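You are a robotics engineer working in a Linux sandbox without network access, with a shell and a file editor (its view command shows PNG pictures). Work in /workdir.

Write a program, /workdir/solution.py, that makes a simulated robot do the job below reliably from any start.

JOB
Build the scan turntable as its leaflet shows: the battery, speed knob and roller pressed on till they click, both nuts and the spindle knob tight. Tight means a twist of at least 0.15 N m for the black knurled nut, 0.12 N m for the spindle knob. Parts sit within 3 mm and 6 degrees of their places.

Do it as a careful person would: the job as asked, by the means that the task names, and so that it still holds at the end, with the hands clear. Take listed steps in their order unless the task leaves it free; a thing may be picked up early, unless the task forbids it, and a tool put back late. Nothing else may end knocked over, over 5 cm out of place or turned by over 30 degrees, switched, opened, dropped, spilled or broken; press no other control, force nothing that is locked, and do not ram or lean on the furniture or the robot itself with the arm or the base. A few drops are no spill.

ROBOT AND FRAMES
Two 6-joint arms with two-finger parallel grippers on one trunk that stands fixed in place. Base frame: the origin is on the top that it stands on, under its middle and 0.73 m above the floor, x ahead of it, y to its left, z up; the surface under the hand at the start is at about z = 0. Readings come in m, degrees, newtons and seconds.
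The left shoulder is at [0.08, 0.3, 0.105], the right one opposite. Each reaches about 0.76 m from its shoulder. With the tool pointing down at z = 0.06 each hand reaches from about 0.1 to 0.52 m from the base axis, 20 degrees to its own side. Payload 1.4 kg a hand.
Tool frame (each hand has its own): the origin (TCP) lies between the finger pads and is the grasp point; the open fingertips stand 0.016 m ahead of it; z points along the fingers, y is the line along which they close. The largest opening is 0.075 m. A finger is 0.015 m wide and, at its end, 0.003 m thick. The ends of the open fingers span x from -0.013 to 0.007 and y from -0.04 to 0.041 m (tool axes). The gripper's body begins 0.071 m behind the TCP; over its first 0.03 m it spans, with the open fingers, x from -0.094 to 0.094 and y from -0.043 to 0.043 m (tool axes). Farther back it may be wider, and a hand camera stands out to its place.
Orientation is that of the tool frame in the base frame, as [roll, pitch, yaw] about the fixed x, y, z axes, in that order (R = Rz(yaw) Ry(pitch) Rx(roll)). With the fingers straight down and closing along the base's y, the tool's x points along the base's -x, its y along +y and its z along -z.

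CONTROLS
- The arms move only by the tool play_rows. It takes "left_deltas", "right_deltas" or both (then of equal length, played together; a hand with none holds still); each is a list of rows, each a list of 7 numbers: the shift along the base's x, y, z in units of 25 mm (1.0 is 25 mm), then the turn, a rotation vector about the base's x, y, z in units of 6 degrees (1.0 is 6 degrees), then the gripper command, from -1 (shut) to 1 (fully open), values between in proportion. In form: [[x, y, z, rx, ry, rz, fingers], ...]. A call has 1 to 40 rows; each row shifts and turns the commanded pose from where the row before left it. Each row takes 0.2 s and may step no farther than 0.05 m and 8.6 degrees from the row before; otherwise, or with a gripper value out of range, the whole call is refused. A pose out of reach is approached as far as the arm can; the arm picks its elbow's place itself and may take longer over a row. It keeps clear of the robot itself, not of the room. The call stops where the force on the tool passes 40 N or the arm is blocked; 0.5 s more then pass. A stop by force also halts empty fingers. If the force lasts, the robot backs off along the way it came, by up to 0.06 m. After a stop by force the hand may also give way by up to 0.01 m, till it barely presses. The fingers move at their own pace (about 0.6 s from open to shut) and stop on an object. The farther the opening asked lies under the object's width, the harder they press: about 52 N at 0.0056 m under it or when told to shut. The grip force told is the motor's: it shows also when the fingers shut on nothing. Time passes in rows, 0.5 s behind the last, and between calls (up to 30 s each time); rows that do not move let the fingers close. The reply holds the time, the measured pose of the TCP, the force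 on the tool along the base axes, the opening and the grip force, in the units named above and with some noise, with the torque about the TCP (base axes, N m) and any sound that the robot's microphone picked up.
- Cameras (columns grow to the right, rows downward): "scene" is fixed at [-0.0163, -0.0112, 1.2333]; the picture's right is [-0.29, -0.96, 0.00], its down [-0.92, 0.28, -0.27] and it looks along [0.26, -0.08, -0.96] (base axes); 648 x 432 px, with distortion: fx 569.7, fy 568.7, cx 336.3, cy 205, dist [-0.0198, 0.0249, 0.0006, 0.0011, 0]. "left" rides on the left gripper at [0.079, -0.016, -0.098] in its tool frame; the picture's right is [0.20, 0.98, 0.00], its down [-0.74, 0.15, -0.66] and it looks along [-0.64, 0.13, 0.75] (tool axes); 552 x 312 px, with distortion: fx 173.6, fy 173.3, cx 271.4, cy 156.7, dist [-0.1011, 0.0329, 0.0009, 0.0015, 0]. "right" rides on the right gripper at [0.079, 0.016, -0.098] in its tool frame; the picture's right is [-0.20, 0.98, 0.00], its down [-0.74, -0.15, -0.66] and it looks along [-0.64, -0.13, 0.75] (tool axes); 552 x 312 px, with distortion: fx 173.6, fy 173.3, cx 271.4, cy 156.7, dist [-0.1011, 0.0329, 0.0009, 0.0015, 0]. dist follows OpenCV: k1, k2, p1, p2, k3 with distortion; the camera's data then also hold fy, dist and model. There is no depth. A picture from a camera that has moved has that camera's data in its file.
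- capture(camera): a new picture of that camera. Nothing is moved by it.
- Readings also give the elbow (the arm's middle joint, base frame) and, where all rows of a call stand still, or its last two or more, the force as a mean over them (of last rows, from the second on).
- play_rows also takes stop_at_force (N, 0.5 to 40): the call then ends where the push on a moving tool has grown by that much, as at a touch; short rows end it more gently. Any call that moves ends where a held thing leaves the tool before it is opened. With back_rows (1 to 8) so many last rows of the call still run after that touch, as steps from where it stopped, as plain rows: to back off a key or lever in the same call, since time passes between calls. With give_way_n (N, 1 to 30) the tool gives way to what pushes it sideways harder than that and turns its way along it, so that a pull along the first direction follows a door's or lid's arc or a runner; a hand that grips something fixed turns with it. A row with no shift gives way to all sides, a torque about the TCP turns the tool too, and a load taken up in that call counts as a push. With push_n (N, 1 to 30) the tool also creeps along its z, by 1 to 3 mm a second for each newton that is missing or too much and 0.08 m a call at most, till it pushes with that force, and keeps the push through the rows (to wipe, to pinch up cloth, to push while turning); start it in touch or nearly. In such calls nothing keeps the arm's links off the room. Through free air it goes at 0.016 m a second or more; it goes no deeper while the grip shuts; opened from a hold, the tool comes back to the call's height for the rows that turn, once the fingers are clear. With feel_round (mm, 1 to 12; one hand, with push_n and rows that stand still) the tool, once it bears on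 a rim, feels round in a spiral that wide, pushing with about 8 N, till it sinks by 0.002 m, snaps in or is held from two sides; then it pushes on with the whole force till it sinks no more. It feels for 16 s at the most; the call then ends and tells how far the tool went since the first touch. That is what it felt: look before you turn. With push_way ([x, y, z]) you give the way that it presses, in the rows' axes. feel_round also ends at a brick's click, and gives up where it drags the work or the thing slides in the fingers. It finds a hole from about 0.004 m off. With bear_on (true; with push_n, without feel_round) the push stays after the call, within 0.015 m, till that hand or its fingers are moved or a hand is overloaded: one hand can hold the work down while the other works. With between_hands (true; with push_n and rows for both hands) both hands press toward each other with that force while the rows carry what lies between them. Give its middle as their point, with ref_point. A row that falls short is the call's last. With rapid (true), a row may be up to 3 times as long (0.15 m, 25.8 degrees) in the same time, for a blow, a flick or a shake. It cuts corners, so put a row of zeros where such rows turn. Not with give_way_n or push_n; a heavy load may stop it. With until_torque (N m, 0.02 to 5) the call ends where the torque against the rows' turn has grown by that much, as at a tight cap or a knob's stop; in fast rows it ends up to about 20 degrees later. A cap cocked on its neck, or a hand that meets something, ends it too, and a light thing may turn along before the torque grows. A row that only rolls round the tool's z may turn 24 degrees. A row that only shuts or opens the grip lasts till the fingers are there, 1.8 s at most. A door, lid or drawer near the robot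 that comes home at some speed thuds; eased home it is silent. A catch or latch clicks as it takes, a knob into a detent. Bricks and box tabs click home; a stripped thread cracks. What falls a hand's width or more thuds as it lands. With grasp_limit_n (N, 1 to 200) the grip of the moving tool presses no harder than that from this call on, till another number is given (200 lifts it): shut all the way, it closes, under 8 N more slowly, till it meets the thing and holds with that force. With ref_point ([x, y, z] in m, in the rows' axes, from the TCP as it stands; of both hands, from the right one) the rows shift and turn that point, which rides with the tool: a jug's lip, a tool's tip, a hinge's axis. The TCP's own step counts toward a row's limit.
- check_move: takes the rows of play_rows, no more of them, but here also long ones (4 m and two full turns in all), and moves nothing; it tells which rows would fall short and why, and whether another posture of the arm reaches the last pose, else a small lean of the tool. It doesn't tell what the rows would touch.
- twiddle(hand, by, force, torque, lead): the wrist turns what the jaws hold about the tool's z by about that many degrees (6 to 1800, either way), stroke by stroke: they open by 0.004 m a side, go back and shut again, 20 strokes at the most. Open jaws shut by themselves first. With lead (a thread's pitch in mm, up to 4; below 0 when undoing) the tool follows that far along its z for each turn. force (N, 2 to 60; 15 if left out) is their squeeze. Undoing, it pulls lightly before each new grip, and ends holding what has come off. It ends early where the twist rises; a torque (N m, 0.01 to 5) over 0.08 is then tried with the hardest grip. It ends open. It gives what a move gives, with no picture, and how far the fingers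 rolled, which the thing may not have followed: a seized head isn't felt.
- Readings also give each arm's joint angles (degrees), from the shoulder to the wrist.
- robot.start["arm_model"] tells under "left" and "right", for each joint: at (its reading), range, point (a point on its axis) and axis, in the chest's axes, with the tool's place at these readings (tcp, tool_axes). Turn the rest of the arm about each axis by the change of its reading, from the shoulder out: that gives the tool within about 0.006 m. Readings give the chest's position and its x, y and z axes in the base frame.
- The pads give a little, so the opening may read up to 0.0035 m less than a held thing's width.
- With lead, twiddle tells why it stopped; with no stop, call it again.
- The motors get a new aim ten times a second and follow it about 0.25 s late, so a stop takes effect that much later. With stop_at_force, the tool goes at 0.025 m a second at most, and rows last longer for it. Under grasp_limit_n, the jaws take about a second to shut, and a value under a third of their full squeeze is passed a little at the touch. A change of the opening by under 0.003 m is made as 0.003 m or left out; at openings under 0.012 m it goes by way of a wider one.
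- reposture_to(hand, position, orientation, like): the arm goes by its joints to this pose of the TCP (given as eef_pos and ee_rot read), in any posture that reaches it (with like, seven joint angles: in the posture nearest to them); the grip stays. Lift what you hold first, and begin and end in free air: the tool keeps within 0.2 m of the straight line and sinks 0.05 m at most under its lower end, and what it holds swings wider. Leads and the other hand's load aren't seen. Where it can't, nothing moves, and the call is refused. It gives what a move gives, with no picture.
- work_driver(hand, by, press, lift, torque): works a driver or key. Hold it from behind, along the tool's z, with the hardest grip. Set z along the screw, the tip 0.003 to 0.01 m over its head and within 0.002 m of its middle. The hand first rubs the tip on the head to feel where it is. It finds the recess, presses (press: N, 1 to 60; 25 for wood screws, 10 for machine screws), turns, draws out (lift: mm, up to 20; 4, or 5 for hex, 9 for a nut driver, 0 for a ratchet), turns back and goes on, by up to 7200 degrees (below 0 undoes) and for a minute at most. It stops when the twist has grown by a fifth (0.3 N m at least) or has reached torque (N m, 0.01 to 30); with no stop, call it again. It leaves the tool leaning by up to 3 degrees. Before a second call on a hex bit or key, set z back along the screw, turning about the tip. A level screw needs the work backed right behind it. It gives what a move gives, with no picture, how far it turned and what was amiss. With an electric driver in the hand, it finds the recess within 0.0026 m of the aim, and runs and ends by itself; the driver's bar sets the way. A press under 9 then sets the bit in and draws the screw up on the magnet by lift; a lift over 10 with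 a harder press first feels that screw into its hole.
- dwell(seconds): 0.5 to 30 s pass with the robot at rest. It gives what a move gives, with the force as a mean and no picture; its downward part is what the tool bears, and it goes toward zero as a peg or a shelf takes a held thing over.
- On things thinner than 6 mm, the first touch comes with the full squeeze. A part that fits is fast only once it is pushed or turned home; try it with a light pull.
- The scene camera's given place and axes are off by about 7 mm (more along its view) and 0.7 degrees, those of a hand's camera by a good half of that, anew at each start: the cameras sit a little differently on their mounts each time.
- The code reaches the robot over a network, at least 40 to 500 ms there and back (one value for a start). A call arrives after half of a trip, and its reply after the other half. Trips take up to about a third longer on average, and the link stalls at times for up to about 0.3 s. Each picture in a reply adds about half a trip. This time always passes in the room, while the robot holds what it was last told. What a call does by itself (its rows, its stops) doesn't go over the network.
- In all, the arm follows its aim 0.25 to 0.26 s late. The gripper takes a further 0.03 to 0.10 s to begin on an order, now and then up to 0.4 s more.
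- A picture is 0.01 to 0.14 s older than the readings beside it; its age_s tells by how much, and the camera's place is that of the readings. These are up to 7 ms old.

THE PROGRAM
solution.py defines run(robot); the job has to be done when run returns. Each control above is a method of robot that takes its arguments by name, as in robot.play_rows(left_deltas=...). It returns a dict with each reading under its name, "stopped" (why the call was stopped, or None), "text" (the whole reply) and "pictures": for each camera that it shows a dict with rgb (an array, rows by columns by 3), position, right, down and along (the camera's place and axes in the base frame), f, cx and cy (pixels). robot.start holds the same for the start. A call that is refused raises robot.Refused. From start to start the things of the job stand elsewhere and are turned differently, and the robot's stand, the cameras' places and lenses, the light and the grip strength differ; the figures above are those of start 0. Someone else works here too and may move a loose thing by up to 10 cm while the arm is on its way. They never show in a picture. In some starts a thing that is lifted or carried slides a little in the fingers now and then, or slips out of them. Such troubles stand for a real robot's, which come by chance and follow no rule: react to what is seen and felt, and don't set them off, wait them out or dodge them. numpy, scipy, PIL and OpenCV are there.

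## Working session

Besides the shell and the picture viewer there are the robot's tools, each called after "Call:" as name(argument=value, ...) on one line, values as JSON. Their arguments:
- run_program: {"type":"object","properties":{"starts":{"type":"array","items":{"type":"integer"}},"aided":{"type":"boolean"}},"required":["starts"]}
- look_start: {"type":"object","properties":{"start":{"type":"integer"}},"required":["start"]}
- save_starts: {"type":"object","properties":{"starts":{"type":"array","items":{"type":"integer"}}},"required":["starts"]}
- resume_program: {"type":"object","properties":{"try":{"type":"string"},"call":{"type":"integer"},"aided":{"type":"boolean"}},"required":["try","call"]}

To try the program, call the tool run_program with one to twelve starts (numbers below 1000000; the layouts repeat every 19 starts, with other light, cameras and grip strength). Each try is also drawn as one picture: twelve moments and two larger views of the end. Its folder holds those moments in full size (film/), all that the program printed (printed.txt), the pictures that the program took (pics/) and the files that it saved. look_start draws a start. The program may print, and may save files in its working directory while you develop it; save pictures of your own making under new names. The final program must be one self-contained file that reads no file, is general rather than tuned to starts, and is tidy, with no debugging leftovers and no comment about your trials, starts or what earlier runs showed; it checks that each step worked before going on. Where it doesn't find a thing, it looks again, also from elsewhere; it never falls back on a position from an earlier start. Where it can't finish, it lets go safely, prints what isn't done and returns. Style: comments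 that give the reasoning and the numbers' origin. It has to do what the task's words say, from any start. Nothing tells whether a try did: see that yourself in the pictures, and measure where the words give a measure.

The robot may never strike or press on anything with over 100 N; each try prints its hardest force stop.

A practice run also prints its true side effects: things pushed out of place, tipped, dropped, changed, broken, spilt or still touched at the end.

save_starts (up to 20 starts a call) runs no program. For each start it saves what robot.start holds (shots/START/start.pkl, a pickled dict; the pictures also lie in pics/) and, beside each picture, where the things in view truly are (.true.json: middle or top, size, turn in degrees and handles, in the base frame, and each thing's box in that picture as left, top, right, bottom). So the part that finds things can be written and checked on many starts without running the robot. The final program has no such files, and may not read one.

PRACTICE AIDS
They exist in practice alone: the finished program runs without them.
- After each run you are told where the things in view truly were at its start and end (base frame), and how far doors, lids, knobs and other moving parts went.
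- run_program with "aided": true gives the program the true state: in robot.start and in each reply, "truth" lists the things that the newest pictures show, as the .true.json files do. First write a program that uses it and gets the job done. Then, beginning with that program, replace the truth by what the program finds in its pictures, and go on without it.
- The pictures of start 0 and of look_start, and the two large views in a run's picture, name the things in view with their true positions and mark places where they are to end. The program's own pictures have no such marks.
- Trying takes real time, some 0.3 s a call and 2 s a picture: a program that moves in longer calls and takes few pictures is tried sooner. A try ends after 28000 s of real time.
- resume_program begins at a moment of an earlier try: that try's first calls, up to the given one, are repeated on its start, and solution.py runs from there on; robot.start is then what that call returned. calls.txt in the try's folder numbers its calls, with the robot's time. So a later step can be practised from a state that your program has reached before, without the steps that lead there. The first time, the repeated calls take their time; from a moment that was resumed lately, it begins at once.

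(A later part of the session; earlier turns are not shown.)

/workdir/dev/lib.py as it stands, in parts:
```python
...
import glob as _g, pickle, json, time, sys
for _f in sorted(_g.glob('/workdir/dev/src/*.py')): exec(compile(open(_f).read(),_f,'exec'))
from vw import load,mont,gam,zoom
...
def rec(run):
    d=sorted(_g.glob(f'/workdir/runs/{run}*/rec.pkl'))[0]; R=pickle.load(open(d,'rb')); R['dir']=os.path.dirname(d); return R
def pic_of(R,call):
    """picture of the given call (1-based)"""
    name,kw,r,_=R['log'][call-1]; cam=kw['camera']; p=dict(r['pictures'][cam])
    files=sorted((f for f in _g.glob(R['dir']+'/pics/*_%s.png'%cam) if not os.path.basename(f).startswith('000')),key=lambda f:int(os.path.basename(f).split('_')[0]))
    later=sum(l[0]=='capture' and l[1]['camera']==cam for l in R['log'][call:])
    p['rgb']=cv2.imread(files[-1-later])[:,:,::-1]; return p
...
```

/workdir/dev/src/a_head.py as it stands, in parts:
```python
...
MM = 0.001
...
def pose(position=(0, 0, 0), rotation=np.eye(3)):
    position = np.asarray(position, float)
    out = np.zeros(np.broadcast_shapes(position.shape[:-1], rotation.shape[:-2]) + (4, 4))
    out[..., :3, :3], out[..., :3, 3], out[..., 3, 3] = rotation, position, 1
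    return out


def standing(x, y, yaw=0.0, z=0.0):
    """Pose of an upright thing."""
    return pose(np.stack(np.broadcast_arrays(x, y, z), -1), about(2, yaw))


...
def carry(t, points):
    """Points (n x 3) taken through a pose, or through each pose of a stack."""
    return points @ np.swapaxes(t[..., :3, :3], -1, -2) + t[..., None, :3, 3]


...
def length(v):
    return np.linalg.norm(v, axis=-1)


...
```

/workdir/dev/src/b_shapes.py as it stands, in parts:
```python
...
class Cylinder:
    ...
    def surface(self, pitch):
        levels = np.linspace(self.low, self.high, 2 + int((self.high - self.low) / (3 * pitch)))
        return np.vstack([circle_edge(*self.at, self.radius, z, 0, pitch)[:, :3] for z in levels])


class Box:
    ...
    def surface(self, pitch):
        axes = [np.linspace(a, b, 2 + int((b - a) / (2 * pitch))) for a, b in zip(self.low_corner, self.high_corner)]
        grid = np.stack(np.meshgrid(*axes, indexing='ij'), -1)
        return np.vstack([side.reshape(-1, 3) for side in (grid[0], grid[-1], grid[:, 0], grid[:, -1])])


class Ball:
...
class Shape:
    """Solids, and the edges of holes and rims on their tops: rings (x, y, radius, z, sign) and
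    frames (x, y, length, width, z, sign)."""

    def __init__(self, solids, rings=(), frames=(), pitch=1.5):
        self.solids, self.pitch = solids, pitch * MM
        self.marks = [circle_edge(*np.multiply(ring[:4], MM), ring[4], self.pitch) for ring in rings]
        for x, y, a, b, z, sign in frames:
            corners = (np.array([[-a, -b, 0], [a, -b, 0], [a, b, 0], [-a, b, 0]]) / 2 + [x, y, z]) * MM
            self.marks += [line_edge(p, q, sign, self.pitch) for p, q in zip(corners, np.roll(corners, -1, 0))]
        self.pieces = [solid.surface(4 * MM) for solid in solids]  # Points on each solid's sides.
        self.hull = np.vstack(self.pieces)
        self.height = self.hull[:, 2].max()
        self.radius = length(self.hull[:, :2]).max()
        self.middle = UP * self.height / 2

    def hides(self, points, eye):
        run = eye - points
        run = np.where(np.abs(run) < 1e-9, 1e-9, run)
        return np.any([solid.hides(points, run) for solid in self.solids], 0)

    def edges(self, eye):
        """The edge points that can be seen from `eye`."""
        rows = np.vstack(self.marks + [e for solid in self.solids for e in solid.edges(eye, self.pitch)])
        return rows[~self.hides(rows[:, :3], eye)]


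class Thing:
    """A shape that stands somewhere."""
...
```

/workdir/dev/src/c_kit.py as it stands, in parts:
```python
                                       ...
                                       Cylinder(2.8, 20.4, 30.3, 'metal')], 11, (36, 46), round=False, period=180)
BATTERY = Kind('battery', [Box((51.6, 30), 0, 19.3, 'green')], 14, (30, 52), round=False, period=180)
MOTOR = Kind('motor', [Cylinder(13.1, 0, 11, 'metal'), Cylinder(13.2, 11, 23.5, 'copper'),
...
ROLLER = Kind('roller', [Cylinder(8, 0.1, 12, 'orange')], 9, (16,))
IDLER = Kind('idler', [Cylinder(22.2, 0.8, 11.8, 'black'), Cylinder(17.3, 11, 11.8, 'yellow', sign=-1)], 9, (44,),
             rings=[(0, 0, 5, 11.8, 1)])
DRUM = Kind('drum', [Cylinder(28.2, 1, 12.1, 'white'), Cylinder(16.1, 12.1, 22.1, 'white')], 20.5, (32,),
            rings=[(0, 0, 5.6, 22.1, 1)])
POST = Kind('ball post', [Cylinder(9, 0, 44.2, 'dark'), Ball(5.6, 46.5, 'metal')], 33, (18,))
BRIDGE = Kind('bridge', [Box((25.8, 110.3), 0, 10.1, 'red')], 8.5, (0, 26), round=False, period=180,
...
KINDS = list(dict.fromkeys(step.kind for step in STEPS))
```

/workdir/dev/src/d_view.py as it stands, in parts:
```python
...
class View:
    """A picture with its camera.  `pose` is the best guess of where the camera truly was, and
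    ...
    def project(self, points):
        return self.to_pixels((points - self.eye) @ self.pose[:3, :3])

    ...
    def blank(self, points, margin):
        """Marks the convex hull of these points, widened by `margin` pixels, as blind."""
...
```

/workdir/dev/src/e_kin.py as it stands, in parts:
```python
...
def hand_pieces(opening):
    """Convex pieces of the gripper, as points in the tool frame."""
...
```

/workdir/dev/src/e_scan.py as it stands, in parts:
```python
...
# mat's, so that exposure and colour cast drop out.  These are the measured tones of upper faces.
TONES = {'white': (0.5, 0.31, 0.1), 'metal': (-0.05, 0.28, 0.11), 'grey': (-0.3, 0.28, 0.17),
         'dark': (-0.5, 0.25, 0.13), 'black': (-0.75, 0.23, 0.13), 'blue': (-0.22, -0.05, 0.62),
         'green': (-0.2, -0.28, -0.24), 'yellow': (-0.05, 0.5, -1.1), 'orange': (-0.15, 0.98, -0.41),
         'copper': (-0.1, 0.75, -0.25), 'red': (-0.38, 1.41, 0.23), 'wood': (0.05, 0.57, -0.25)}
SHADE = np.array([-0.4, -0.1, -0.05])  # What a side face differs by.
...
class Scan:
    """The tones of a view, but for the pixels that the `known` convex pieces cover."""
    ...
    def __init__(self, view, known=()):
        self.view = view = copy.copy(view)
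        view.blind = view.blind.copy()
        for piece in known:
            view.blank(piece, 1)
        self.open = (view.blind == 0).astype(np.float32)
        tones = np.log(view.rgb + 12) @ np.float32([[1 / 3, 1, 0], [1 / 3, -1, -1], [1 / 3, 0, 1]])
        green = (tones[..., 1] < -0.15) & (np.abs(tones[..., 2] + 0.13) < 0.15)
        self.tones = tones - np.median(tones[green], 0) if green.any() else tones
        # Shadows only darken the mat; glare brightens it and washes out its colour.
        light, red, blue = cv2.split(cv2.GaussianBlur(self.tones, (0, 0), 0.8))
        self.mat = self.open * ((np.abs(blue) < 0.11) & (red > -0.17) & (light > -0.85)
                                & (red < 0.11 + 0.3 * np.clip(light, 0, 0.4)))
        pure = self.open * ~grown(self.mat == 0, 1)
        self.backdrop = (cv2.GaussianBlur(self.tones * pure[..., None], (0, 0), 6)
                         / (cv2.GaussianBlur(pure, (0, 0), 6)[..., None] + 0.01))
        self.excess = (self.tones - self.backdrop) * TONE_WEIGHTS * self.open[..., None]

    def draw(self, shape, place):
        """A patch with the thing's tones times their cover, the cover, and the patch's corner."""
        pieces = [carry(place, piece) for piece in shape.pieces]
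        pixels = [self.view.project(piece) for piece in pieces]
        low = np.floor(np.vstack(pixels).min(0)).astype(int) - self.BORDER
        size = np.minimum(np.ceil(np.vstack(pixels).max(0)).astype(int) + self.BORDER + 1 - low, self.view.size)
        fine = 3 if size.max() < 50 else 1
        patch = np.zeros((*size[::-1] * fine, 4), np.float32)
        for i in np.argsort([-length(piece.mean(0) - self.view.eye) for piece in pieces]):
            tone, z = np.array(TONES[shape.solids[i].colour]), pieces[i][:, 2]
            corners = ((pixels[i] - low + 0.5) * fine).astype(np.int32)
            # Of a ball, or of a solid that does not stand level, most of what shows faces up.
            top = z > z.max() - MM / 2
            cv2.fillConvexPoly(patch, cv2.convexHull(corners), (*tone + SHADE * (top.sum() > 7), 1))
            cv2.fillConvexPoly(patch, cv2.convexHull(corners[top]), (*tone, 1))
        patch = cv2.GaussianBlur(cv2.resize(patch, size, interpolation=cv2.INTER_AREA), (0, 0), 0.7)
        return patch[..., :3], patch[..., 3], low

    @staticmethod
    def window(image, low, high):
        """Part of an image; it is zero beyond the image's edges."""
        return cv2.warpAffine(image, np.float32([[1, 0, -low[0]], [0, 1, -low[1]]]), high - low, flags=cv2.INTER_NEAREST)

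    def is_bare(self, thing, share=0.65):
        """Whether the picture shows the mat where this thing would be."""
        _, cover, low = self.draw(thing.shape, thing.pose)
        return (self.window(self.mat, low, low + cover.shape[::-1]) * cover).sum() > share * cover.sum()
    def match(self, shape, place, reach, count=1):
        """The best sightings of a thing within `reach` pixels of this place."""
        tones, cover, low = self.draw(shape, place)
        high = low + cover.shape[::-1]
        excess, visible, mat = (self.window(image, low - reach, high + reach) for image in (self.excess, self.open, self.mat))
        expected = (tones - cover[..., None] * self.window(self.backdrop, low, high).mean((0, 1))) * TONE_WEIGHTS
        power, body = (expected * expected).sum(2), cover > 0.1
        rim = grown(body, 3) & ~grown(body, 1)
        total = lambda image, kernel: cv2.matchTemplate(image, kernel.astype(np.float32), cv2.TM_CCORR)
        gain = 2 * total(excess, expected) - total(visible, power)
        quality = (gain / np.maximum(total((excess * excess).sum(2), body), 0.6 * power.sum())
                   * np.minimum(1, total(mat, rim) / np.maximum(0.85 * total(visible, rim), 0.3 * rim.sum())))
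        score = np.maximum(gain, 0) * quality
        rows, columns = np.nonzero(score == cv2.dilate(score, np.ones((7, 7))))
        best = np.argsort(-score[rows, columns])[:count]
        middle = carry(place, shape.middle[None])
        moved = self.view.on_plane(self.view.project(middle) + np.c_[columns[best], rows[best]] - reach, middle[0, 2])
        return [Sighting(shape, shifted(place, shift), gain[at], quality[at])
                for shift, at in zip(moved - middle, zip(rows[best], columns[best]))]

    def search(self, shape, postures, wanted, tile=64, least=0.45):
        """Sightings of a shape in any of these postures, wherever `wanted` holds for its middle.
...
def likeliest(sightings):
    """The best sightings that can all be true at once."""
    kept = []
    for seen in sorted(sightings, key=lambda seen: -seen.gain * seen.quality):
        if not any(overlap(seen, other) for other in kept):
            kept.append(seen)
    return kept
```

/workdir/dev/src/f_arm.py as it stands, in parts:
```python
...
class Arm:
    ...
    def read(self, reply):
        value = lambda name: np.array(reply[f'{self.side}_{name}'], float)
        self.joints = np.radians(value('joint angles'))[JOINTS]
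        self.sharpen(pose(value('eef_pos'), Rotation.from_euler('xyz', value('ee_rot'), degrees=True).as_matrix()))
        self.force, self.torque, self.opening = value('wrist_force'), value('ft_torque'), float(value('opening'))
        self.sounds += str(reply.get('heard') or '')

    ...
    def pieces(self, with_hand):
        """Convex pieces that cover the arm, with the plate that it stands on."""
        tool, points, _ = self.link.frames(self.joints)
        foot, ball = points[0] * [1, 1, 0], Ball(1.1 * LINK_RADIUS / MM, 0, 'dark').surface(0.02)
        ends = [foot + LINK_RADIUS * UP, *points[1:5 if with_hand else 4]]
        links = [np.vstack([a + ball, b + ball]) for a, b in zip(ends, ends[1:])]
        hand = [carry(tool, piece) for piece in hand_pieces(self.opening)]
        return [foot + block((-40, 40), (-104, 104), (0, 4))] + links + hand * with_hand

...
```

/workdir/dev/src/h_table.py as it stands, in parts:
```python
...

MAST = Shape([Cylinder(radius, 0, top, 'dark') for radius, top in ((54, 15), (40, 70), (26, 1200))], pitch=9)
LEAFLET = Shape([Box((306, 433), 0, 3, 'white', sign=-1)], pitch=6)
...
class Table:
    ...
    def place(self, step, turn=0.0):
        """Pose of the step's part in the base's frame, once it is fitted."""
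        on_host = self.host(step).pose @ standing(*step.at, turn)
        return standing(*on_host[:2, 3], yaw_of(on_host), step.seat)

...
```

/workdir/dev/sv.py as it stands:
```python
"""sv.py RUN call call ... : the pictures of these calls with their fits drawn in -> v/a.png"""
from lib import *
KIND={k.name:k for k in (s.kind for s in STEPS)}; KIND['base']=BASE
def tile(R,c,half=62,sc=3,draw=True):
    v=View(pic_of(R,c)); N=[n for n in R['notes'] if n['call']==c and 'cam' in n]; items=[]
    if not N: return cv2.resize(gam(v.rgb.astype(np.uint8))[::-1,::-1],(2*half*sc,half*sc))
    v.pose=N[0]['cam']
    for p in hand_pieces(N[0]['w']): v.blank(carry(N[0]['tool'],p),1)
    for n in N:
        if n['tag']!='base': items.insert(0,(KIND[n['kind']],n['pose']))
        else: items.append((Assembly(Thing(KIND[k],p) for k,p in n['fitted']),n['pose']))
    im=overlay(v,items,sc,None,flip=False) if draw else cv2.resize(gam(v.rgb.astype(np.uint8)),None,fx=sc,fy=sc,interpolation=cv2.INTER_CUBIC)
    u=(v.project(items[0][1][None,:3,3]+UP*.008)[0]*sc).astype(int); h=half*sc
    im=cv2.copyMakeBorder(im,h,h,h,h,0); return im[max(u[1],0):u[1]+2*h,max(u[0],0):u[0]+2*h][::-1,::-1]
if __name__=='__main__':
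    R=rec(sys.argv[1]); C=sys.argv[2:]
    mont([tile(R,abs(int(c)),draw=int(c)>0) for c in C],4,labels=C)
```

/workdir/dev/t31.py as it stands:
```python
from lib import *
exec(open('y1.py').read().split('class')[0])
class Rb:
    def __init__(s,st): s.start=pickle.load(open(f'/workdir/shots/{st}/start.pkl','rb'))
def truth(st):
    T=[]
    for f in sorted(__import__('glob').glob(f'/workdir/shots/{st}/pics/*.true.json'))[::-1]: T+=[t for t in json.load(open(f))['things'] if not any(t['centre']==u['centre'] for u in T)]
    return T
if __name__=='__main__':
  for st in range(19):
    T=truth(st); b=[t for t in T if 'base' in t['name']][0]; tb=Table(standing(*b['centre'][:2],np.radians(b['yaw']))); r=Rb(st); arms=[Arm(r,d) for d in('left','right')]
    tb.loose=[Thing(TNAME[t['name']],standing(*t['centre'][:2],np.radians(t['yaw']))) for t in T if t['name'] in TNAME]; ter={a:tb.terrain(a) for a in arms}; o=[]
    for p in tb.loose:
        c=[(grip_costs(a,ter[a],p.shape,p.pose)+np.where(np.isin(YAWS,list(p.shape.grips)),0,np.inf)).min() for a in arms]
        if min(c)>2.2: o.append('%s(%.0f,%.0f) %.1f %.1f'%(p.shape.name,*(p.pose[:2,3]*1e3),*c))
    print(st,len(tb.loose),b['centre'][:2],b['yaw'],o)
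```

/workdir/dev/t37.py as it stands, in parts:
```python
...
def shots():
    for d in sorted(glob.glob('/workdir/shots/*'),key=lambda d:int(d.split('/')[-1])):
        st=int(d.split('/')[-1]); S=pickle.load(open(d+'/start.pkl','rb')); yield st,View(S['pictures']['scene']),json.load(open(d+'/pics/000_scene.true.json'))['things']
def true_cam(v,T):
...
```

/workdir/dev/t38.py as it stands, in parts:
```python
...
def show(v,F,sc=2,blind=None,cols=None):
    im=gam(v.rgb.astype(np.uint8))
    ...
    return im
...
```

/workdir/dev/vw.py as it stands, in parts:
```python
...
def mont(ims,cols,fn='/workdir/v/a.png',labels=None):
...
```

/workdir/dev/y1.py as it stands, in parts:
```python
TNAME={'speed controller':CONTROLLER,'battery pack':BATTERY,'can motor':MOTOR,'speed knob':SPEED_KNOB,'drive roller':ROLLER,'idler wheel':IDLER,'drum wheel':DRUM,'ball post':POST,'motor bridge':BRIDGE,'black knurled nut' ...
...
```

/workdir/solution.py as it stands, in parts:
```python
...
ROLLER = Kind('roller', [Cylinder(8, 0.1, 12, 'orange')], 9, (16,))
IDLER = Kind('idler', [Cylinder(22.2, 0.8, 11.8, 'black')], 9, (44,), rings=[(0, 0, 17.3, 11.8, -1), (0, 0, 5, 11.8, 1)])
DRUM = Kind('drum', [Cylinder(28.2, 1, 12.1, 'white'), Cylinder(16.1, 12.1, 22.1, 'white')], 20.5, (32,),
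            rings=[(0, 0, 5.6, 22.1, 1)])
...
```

View /workdir/v/a.png

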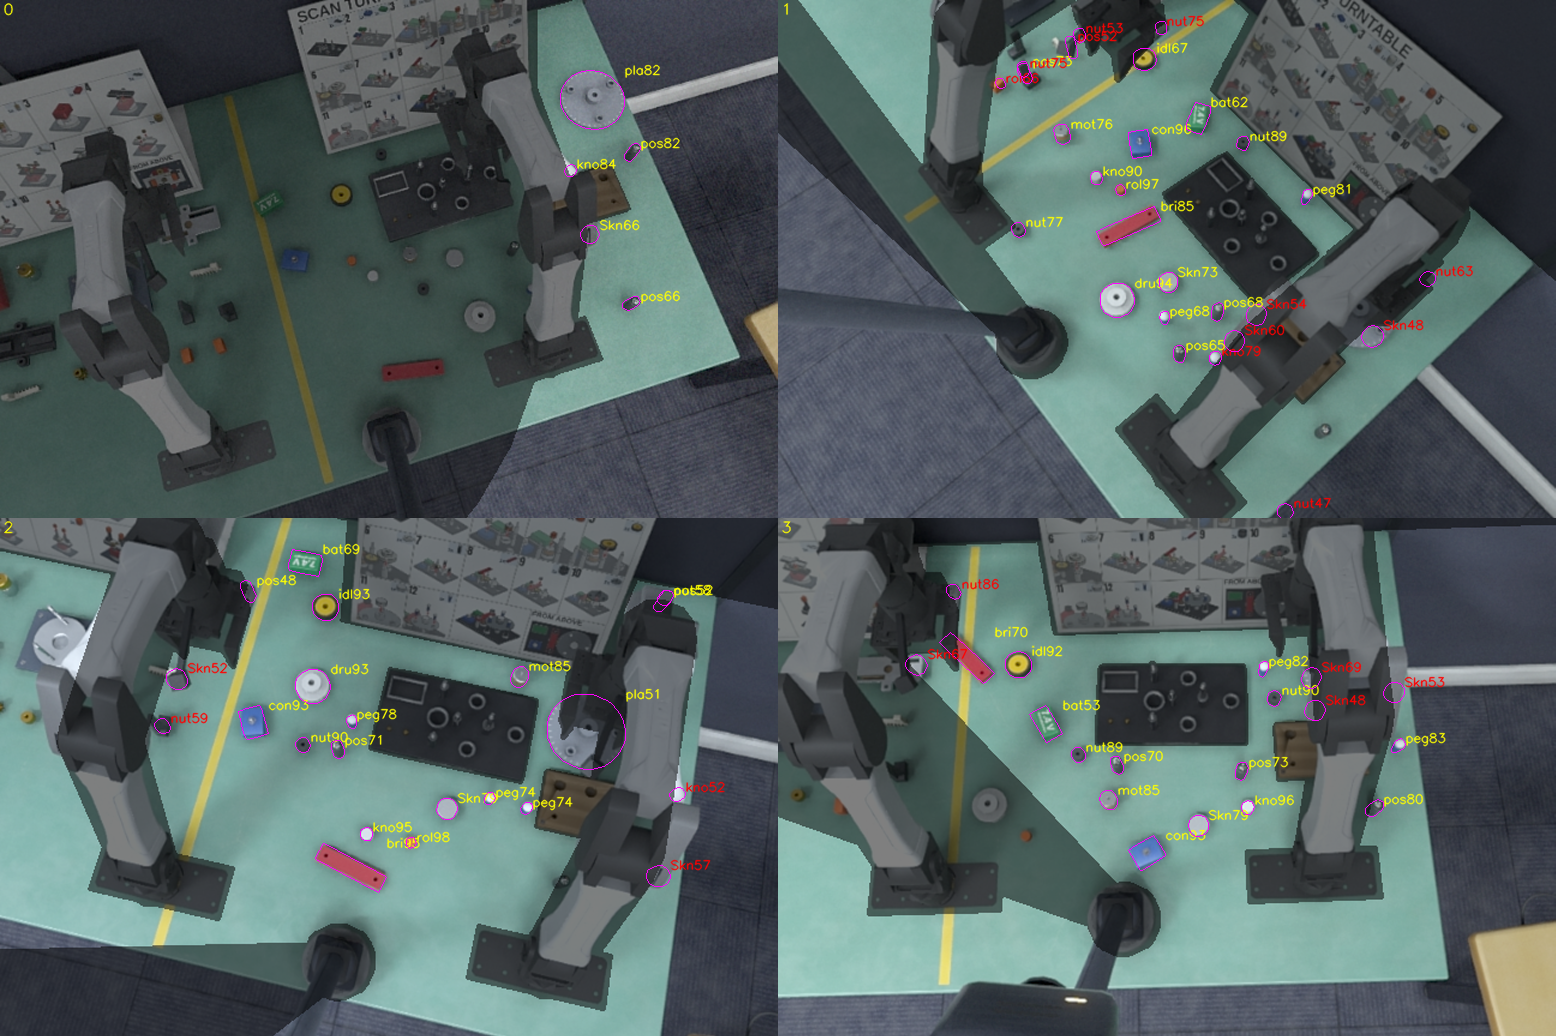

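```bash
cd /workdir/dev; sed -i 's/((54, 15), (40, 70), (26, 1200))/((54, 15), (40, 70), (26, 600))/' src/h_table.py; sed -i 's|Ball(1.1 \* LINK_RADIUS / MM|Ball(1.4 * LINK_RADIUS / MM|; s|ends = \[foot + LINK_RADIUS \* UP, \*points|ends = [*points|' src/f_arm.py; sed -i 's/0.3 \* rim.sum()/0.5 * rim.sum()/' src/e_scan.py; cat > t40.py <<'E'
from t37 import *
ims=[];L=[]
for st,v,T in shots():
    if st not in (0,1,5,13,14,18,7,104): continue
    true_cam(v,T); sc=Scan(v)
    for t in T:
        if t['name'] in ('ball post',) and 'box' in t:
            k=TNAME[t['name']]; s=sc.match(k,standing(*t['centre'][:2]),2)[0]; tn,cv,low=sc.draw(k,s.pose); hi=low+cv.shape[::-1]
            if sc.window(sc.mat,low,hi).mean()<.55: continue
            f=lambda x:cv2.resize(np.clip((np.exp(x@np.linalg.inv([[1/3,1,0],[1/3,-1,-1],[1/3,0,1]]))*[101,144,133]-12)*1.5,0,255).astype(np.uint8),None,fx=6,fy=6,interpolation=0)
            ims.append(np.hstack([f(sc.window(sc.tones,low,hi)),f(tn),f(sc.window(sc.mat,low,hi)[...,None]*[2,0,0]-[1,0,0])])); L.append('%d %.2f'%(st,s.quality))
mont(ims[:12],3,labels=L)
E
python3 t40.py
```

```text
(no output)
```

View /workdir/v/a.png

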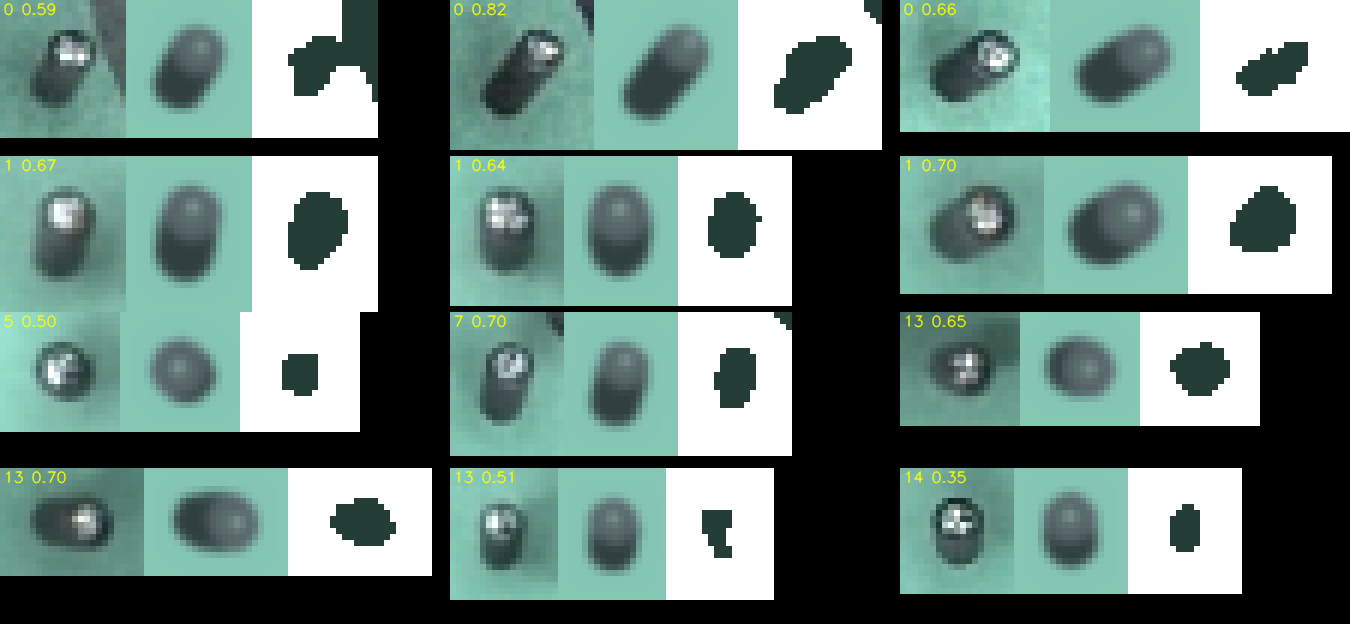

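```bash
cd /workdir/dev; python3 - <<'E'
def sub(f,a,b):
    s=open('/workdir/dev/src/'+f).read(); assert s.count(a)==1,(f,a,s.count(a)); open('/workdir/dev/src/'+f,'w').write(s.replace(a,b))
f='e_scan.py'
sub(f,'''            # Of a ball, or of a solid that does not stand level, most of what shows faces up.
            top = z > z.max() - MM / 2
            cv2.fillConvexPoly(patch, cv2.convexHull(corners), (*tone + SHADE * (top.sum() > 7), 1))
''','''            # Of a ball, or of a solid that does not stand level, most of what shows faces up.
            top, sides = z > z.max() - MM / 2, abs(place[2, 2]) > 0.9 and not isinstance(shape.solids[i], Ball)
            cv2.fillConvexPoly(patch, cv2.convexHull(corners), (*tone + SHADE * sides, 1))
''')
sub(f,"'dark': (-0.5, 0.25, 0.13)","'dark': (-0.6, 0.24, 0.12), 'chrome': (0.2, 0.3, 0.1)")
sub(f,"(light > -0.85)","(light > -0.7)")
sub(f,"red < 0.11 + 0.3 * np.clip(light, 0, 0.4)","red < np.interp(light, [-0.7, 0, 0.4], [0.06, 0.11, 0.23])")
sub('c_kit.py',"Ball(5.6, 46.5, 'metal')","Ball(5.6, 46.5, 'chrome')")
E
python3 t38.py all | awk '{$3="";$4="";$5="";print}' | sed 's/m \[.*\] fix/fix/' | cut -c1-110 | grep -v "miss \[\] " ; cat > t41.py <<'E'
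from t38 import *
from sv import KIND
ims=[];L=[]
for run in sys.argv[1:]:
    R=rec(run); H=[n for n in R['notes'] if n['tag']=='hover']; o=[]
    for n in H:
        v=View(pic_of(R,n['call'])); v.pose=n['cam']
        for p in hand_pieces(n['w']): v.blank(carry(n['tool'],p),3)
        t0=time.time(); sc=Scan(v); w=lambda p:length(p[...,:2]-n['pose'][:2,3])<.12; F=likeliest([s for k in KINDS for s in sc.search(k,k.upright,w)])
        d=min([(length(f.pose[:2,3]-n['pose'][:2,3]),f.shape.name,f.quality) for f in F] or [(1,'',0)])
        o.append('%s:%s %.2f d%.0f'%(n['kind'][-4:],'' if d[1]==n['kind'] else d[1],d[2],d[0]*1e3))
        if d[2]<.7 or d[1]!=n['kind']: ims.append(show(v,F,.9,np.uint8(sc.mat==0)*0)); ims.append(cv2.resize(np.uint8(sc.mat[...,None]*[255,255,255]),None,fx=.45,fy=.45))
    print(run,o,time.time()-t0)
mont([np.hstack([a,cv2.resize(b,(250,a.shape[0]))]) for a,b in zip(ims[::2],ims[1::2])][:8],2)
E
python3 t41.py 019_start1 019_start6 019_start9
```

```text
0 base    fix 0.72 ok 10 emax 5 miss ['motor> knob'] extra 10 t 9 7
1 base    fix 0.77 ok 12 emax 4 miss [' post'] extra 5 t 14 8
2 base    -0 fix 0.77 ok 13 emax 2 miss ['atter'] extra 2 t 12 8
6 base    fix 0.87 ok 12 emax 3 miss [' post>nut'] extra 5 t 14 9
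8 base    1 fix 0.85 ok 14 emax 3 miss [' post>nut'] extra 3 t 9 6
9 base    0 fix 0.86 ok 11 emax 3 miss [' post>nut', ' post>nut'] extra 9 t 6 5
13 base    0 fix 0.81 ok 12 emax 5 miss [' post'] extra 5 t 8 5
14 base    fix 0.82 ok 11 emax 3 miss [' post'] extra 4 t 9 7
100 base    fix 0.80 ok 10 emax 3 miss [' post'] extra 3 t 9 6
101 base    fix 0.84 ok 11 emax 3 miss ['wheel>nut'] extra 6 t 13 8
102 base    fix 0.88 ok 10 emax 4 miss ['wheel'] extra 5 t 5 5
108 base    -1 fix 0.82 ok 11 emax 4 miss [' post'] extra 2 t 7 5
110 base    0 fix 0.79 ok 11 emax 6 miss [' post', 'ridge', ' knob> knob'] extra 7 t 6 7
111 base    0 fix 0.84 ok 8 emax 4 miss ['oller>r peg'] extra 7 t 6 5
114 base    fix 0.52 ok 12 emax 4 miss ['motor> knob', ' post'] extra 4 t 8 8
115 base    fix 0.81 ok 11 emax 4 miss ['motor> knob', 'atter'] extra 5 t 9 7
019_start1 ['ller: 0.90 d0', 'tery:nut 0.82 d99', 'otor: 0.76 d0', 'knob: 0.98 d1', 'ller: 0.97 d1', 'dler: 0.78 d2', 'drum: 0.63 d1', 'post: 0.57 d1', 'post: 0.69 d0', 'post: 0.53 d0', 'idge: 0.49 d12'] 3.9124178886413574/workdir/dev/src/e_scan.py:91: RuntimeWarning: invalid value encountered in divide
  quality = (gain / np.maximum(total((excess * excess).sum(2), body), 0.6 * power.sum())
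/workdir/dev/src/e_scan.py:92: RuntimeWarning: invalid value encountered in divide
  * np.minimum(1, total(mat, rim) / np.maximum(0.85 * total(visible, rim), 0.5 * rim.sum())))
Traceback (most recent call last):
  File "/workdir/dev/t41.py", line 9, in <module>
    t0=time.time(); sc=Scan(v); w=lambda p:length(p[...,:2]-n['pose'][:2,3])<.12; F=likeliest([s for k in KINDS for s in sc.search(k,k.upright,w)])
                                                                                                                         ~~~~~~~~~^^^^^^^^^^^^^^^
  File "/workdir/dev/src/e_scan.py", line 110, in search
    for seen in self.match(shape, shifted(posture, spots[0] * [1, 1, 0]), tile // 2 + 2, 3):
                ~~~~~~~~~~^^^^^^^^^^^^^^^^^^^^^^^^^^^^^^^^^^^^^^^^^^^^^^^^^^^^^^^^^^^^^^^^^
  File "/workdir/dev/src/e_scan.py", line 97, in match
    moved = self.view.on_plane(self.view.project(middle) + np.c_[columns[best], rows[best]] - reach, middle[0, 2])
  File "/workdir/dev/src/d_view.py", line 49, in on_plane
    flat = cv2.undistortPointsIter(pixels.reshape(-1, 1, 2), matrix, self.dist, None, None, (3, 20, 1e-6))
cv2.error: OpenCV(4.12.0) /io/opencv/modules/calib3d/src/undistort.dispatch.cpp:347: error: (-215:Assertion failed) CV_IS_MAT(_src) && CV_IS_MAT(_dst) && (_src->rows == 1 || _src->cols == 1) && (_dst->rows == 1 || _dst->cols == 1) && _src->cols + _src->rows - 1 == _dst->rows + _dst->cols - 1 && (CV_MAT_TYPE(_src->type) == CV_32FC2 || CV_MAT_TYPE(_src->type) == CV_64FC2) && (CV_MAT_TYPE(_dst->type) == CV_32FC2 || CV_MAT_TYPE(_dst->type) == CV_64FC2) in function 'cvUndistortPointsInternal'
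```

View /workdir/v/a.png

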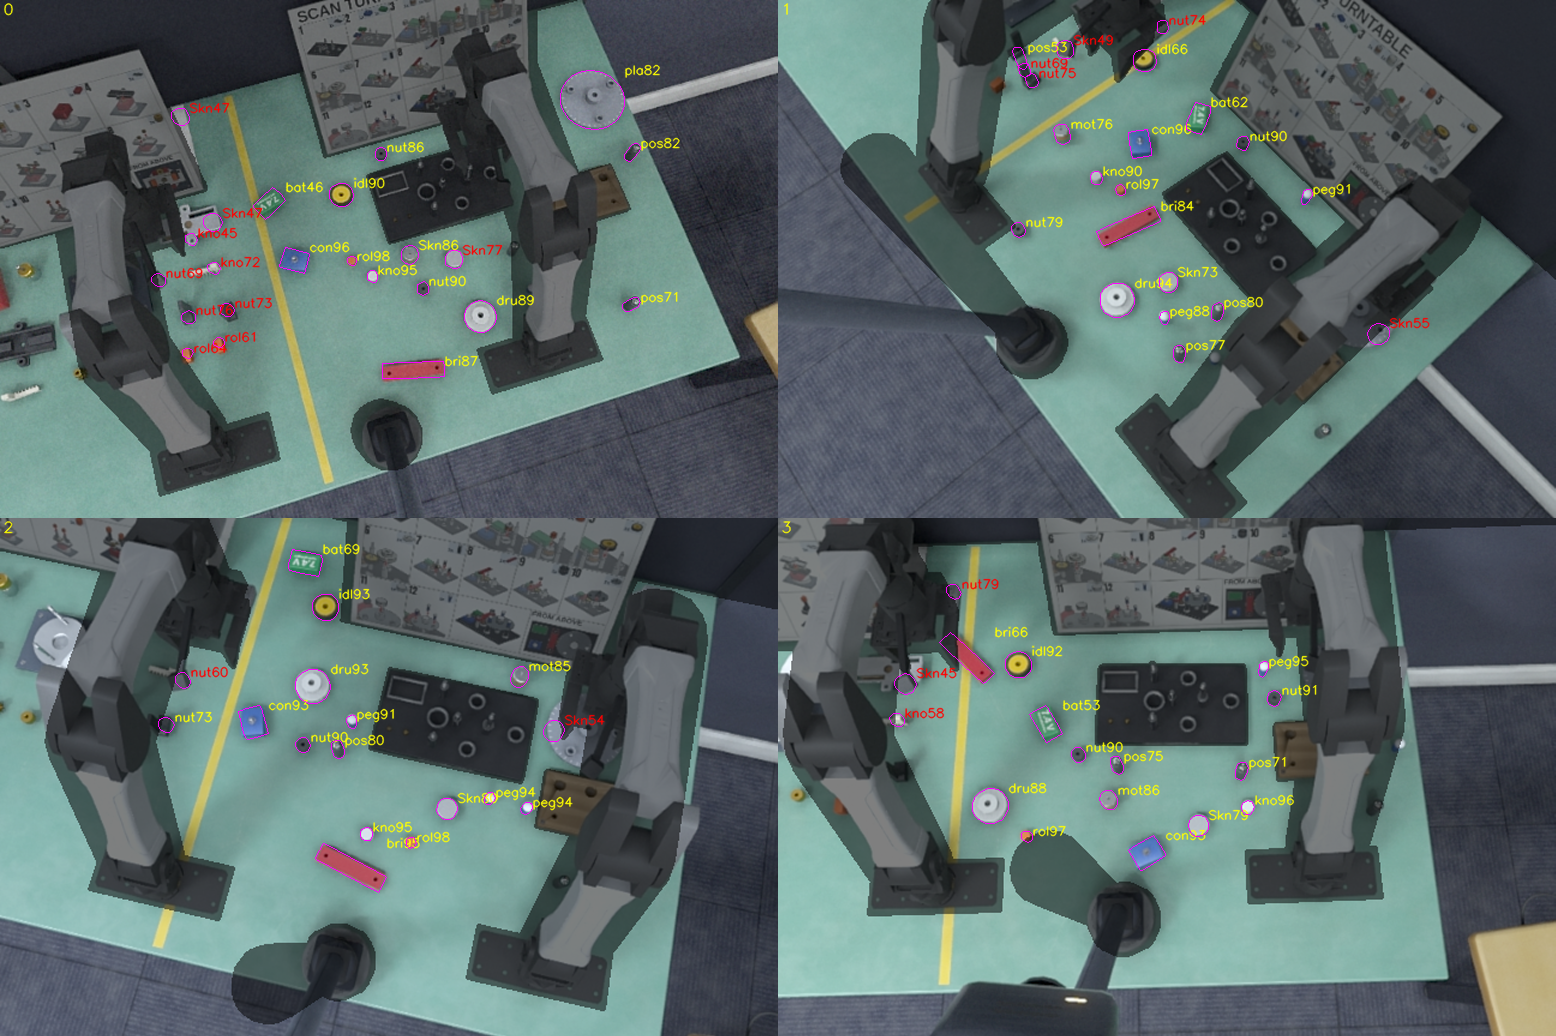

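```bash
cd /workdir/dev; python3 - <<'E'
def sub(f,a,b):
    s=open('/workdir/dev/src/'+f).read(); assert s.count(a)==1,(f,a,s.count(a)); open('/workdir/dev/src/'+f,'w').write(s.replace(a,b))
sub('h_table.py','(26, 600)','(26, 150)')
f='b_shapes.py'
sub(f,'''frames (x, y, length, width, z, sign)."""

    def __init__(self, solids, rings=(), frames=(), pitch=1.5):
        self.solids, self.pitch = solids, pitch * MM
''','''frames (x, y, length, width, z, sign).  `patches` are flat solids that only lend their colour."""

    def __init__(self, solids, rings=(), frames=(), patches=(), pitch=1.5):
        self.solids, self.pitch = solids, pitch * MM
        holes = [Cylinder(radius, z, z, 'hole', (x, y)) for x, y, radius, z, sign in rings if sign > 0]
        self.patches = [(patch.surface(4 * MM), patch.colour) for patch in [*patches, *holes]]
''')
f='c_kit.py'
sub(f,"[Cylinder(22.2, 0.8, 11.8, 'black'), Cylinder(17.3, 11, 11.8, 'yellow', sign=-1)], 9, (44,),\n             rings=[(0, 0, 5, 11.8, 1)])","[Cylinder(22.2, 0.8, 11.8, 'black')], 9, (44,),\n             rings=[(0, 0, 17.3, 11.8, -1), (0, 0, 5, 11.8, 1)], patches=[Cylinder(17.3, 11.8, 11.8, 'yellow')])")
sub(f,"14, (30, 52), round=False, period=180)","14, (30, 52), round=False, period=180,\n               patches=[Box((42, 15), 19.3, 19.3, 'print')])")
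f='e_scan.py'
s=open('src/'+f).read(); a=s.index('TONES = {'); b=s.index('SHADE =')
s=s[:a]+'''TONES = {'white': (0.5, 0.31, 0.1), 'chrome': (0.2, 0.3, 0.1), 'metal': (0.05, 0.28, 0.11), 'grey': (-0.25, 0.28, 0.17),
         'dark': (-0.6, 0.24, 0.12), 'black': (-0.75, 0.23, 0.13), 'hole': (-1, 0.25, 0.12),
         'blue': (-0.22, -0.05, 0.62), 'green': (-0.25, -0.38, -0.28), 'print': (0.15, 0.08, -0.05),
         'yellow': (-0.05, 0.5, -1.1), 'orange': (-0.15, 0.98, -0.41), 'copper': (-0.1, 0.75, -0.25),
         'red': (-0.38, 1.41, 0.23), 'wood': (0.05, 0.57, -0.25)}
'''+s[b:]
a=s.index('    def draw('); b=s.index('    @staticmethod')
s=s[:a]+'''    def draw(self, shape, place):
        """A patch with the thing's tones times their cover, the cover, and the patch's corner."""
        faces = []
        for solid, piece in zip(shape.solids, Thing(shape, place).pieces):
            # Of a ball, or of a solid that does not stand level, most of what shows faces up.
            level, tone = abs(place[2, 2]) > 0.9 and not isinstance(solid, Ball), np.array(TONES[solid.colour])
            top = [(piece[piece[:, 2] > piece[:, 2].max() - MM], tone)]
            faces.append([(piece, tone + SHADE * level)] + top * int(level))
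        faces = sum(sorted(faces, key=lambda solid: -length(solid[0][0].mean(0) - self.view.eye)), [])
        faces += [(carry(place, points), TONES[colour]) for points, colour in shape.patches if place[2, 2] > 0.9]
        pixels = self.view.project(np.vstack([points for points, _ in faces]))
        low = np.floor(pixels.min(0)).astype(int) - self.BORDER
        size = np.minimum(np.ceil(pixels.max(0)).astype(int) + self.BORDER + 1 - low, self.view.size)
        fine = 3 if size.max() < 50 else 1
        patch = np.zeros((*size[::-1] * fine, 4), np.float32)
        outlines = np.split(((pixels - low + 0.5) * fine).astype(np.int32), np.cumsum([len(points) for points, _ in faces]))
        for outline, (_, tone) in zip(outlines, faces):
            cv2.fillConvexPoly(patch, cv2.convexHull(outline), (*tone, 1))
        patch = cv2.GaussianBlur(cv2.resize(patch, size, interpolation=cv2.INTER_AREA), (0, 0), 0.7)
        return patch[..., :3], patch[..., 3], low

'''+s[b:]
open('src/'+f,'w').write(s)
sub(f,"0.6 * power.sum())","0.6 * power.sum() + 1e-3)")
sub(f,"0.5 * rim.sum())))","0.5 * rim.sum() + 1)))")
sub(f,"best = np.argsort(-score[rows, columns])[:count]","best = np.argsort(-quality[rows, columns])[:count]")
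E
python3 t38.py all | awk '{$3="";$4="";$5="";print}' | sed 's/m \[.*\] fix/fix/' | cut -c1-110 | grep -v "miss \[\] " ; python3 t41.py 019_start1 019_start6 019_start9
```

```text
0 base    fix 0.72 ok 10 emax 5 miss [' pack'] extra 10 t 9 7
2 base    -0 fix 0.77 ok 13 emax 2 miss ['atter'] extra 2 t 12 9
6 base    fix 0.87 ok 12 emax 3 miss [' post>nut'] extra 4 t 13 9
8 base    1 fix 0.85 ok 14 emax 3 miss [' post>nut'] extra 6 t 9 6
9 base    0 fix 0.86 ok 11 emax 3 miss [' post>nut', ' post>nut'] extra 7 t 6 6
14 base    fix 0.82 ok 11 emax 3 miss [' post'] extra 4 t 10 7
17 base    -1 fix 0.84 ok 12 emax 2 miss [' pack'] extra 0 t 7 6
101 base    fix 0.84 ok 11 emax 3 miss ['wheel>nut'] extra 6 t 14 9
108 base    -1 fix 0.82 ok 11 emax 4 miss [' post'] extra 2 t 8 6
110 base    0 fix 0.79 ok 11 emax 6 miss [' post', 'ridge', ' knob> knob'] extra 7 t 6 8
114 base    fix 0.52 ok 12 emax 4 miss ['motor> knob', ' post'] extra 5 t 7 7
115 base    fix 0.81 ok 12 emax 4 miss ['atter'] extra 3 t 8 6
019_start1 ['ller: 0.90 d0', 'tery:nut 0.84 d99', 'otor: 0.70 d0', 'knob: 0.98 d1', 'ller: 0.97 d1', 'dler: 0.72 d2', 'drum: 0.76 d0', 'post: 0.57 d1', 'post: 0.69 d0', 'post: 0.53 d0', 'idge: 0.64 d5'] 3.6438746452331543
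019_start6 ['ller: 0.53 d6', 'tery:spindle knob 0.46 d120', 'otor:spindle knob 0.75 d83', 'otor: 0.81 d1', 'knob: 0.93 d1', 'ller: 0.93 d1', 'dler: 0.82 d4', 'drum:nut 0.46 d101', 'post: 0.66 d1', 'post: 0.72 d3', 'post: 0.60 d2', 'idge: 0.53 d19', 'nut:marker peg 0.84 d96', 'nut:marker peg 0.82 d99'] 2.7961034774780273
019_start9 ['ller: 0.94 d0', 'tery: 0.56 d3', 'otor: 0.82 d0', 'knob: 0.95 d0', 'ller: 0.97 d0', 'dler:speed knob 0.50 d83', 'drum: 0.91 d2', 'post: 0.70 d1', 'post: 0.80 d1', 'post: 0.66 d1', 'idge: 0.79 d37'] 3.8011293411254883
```

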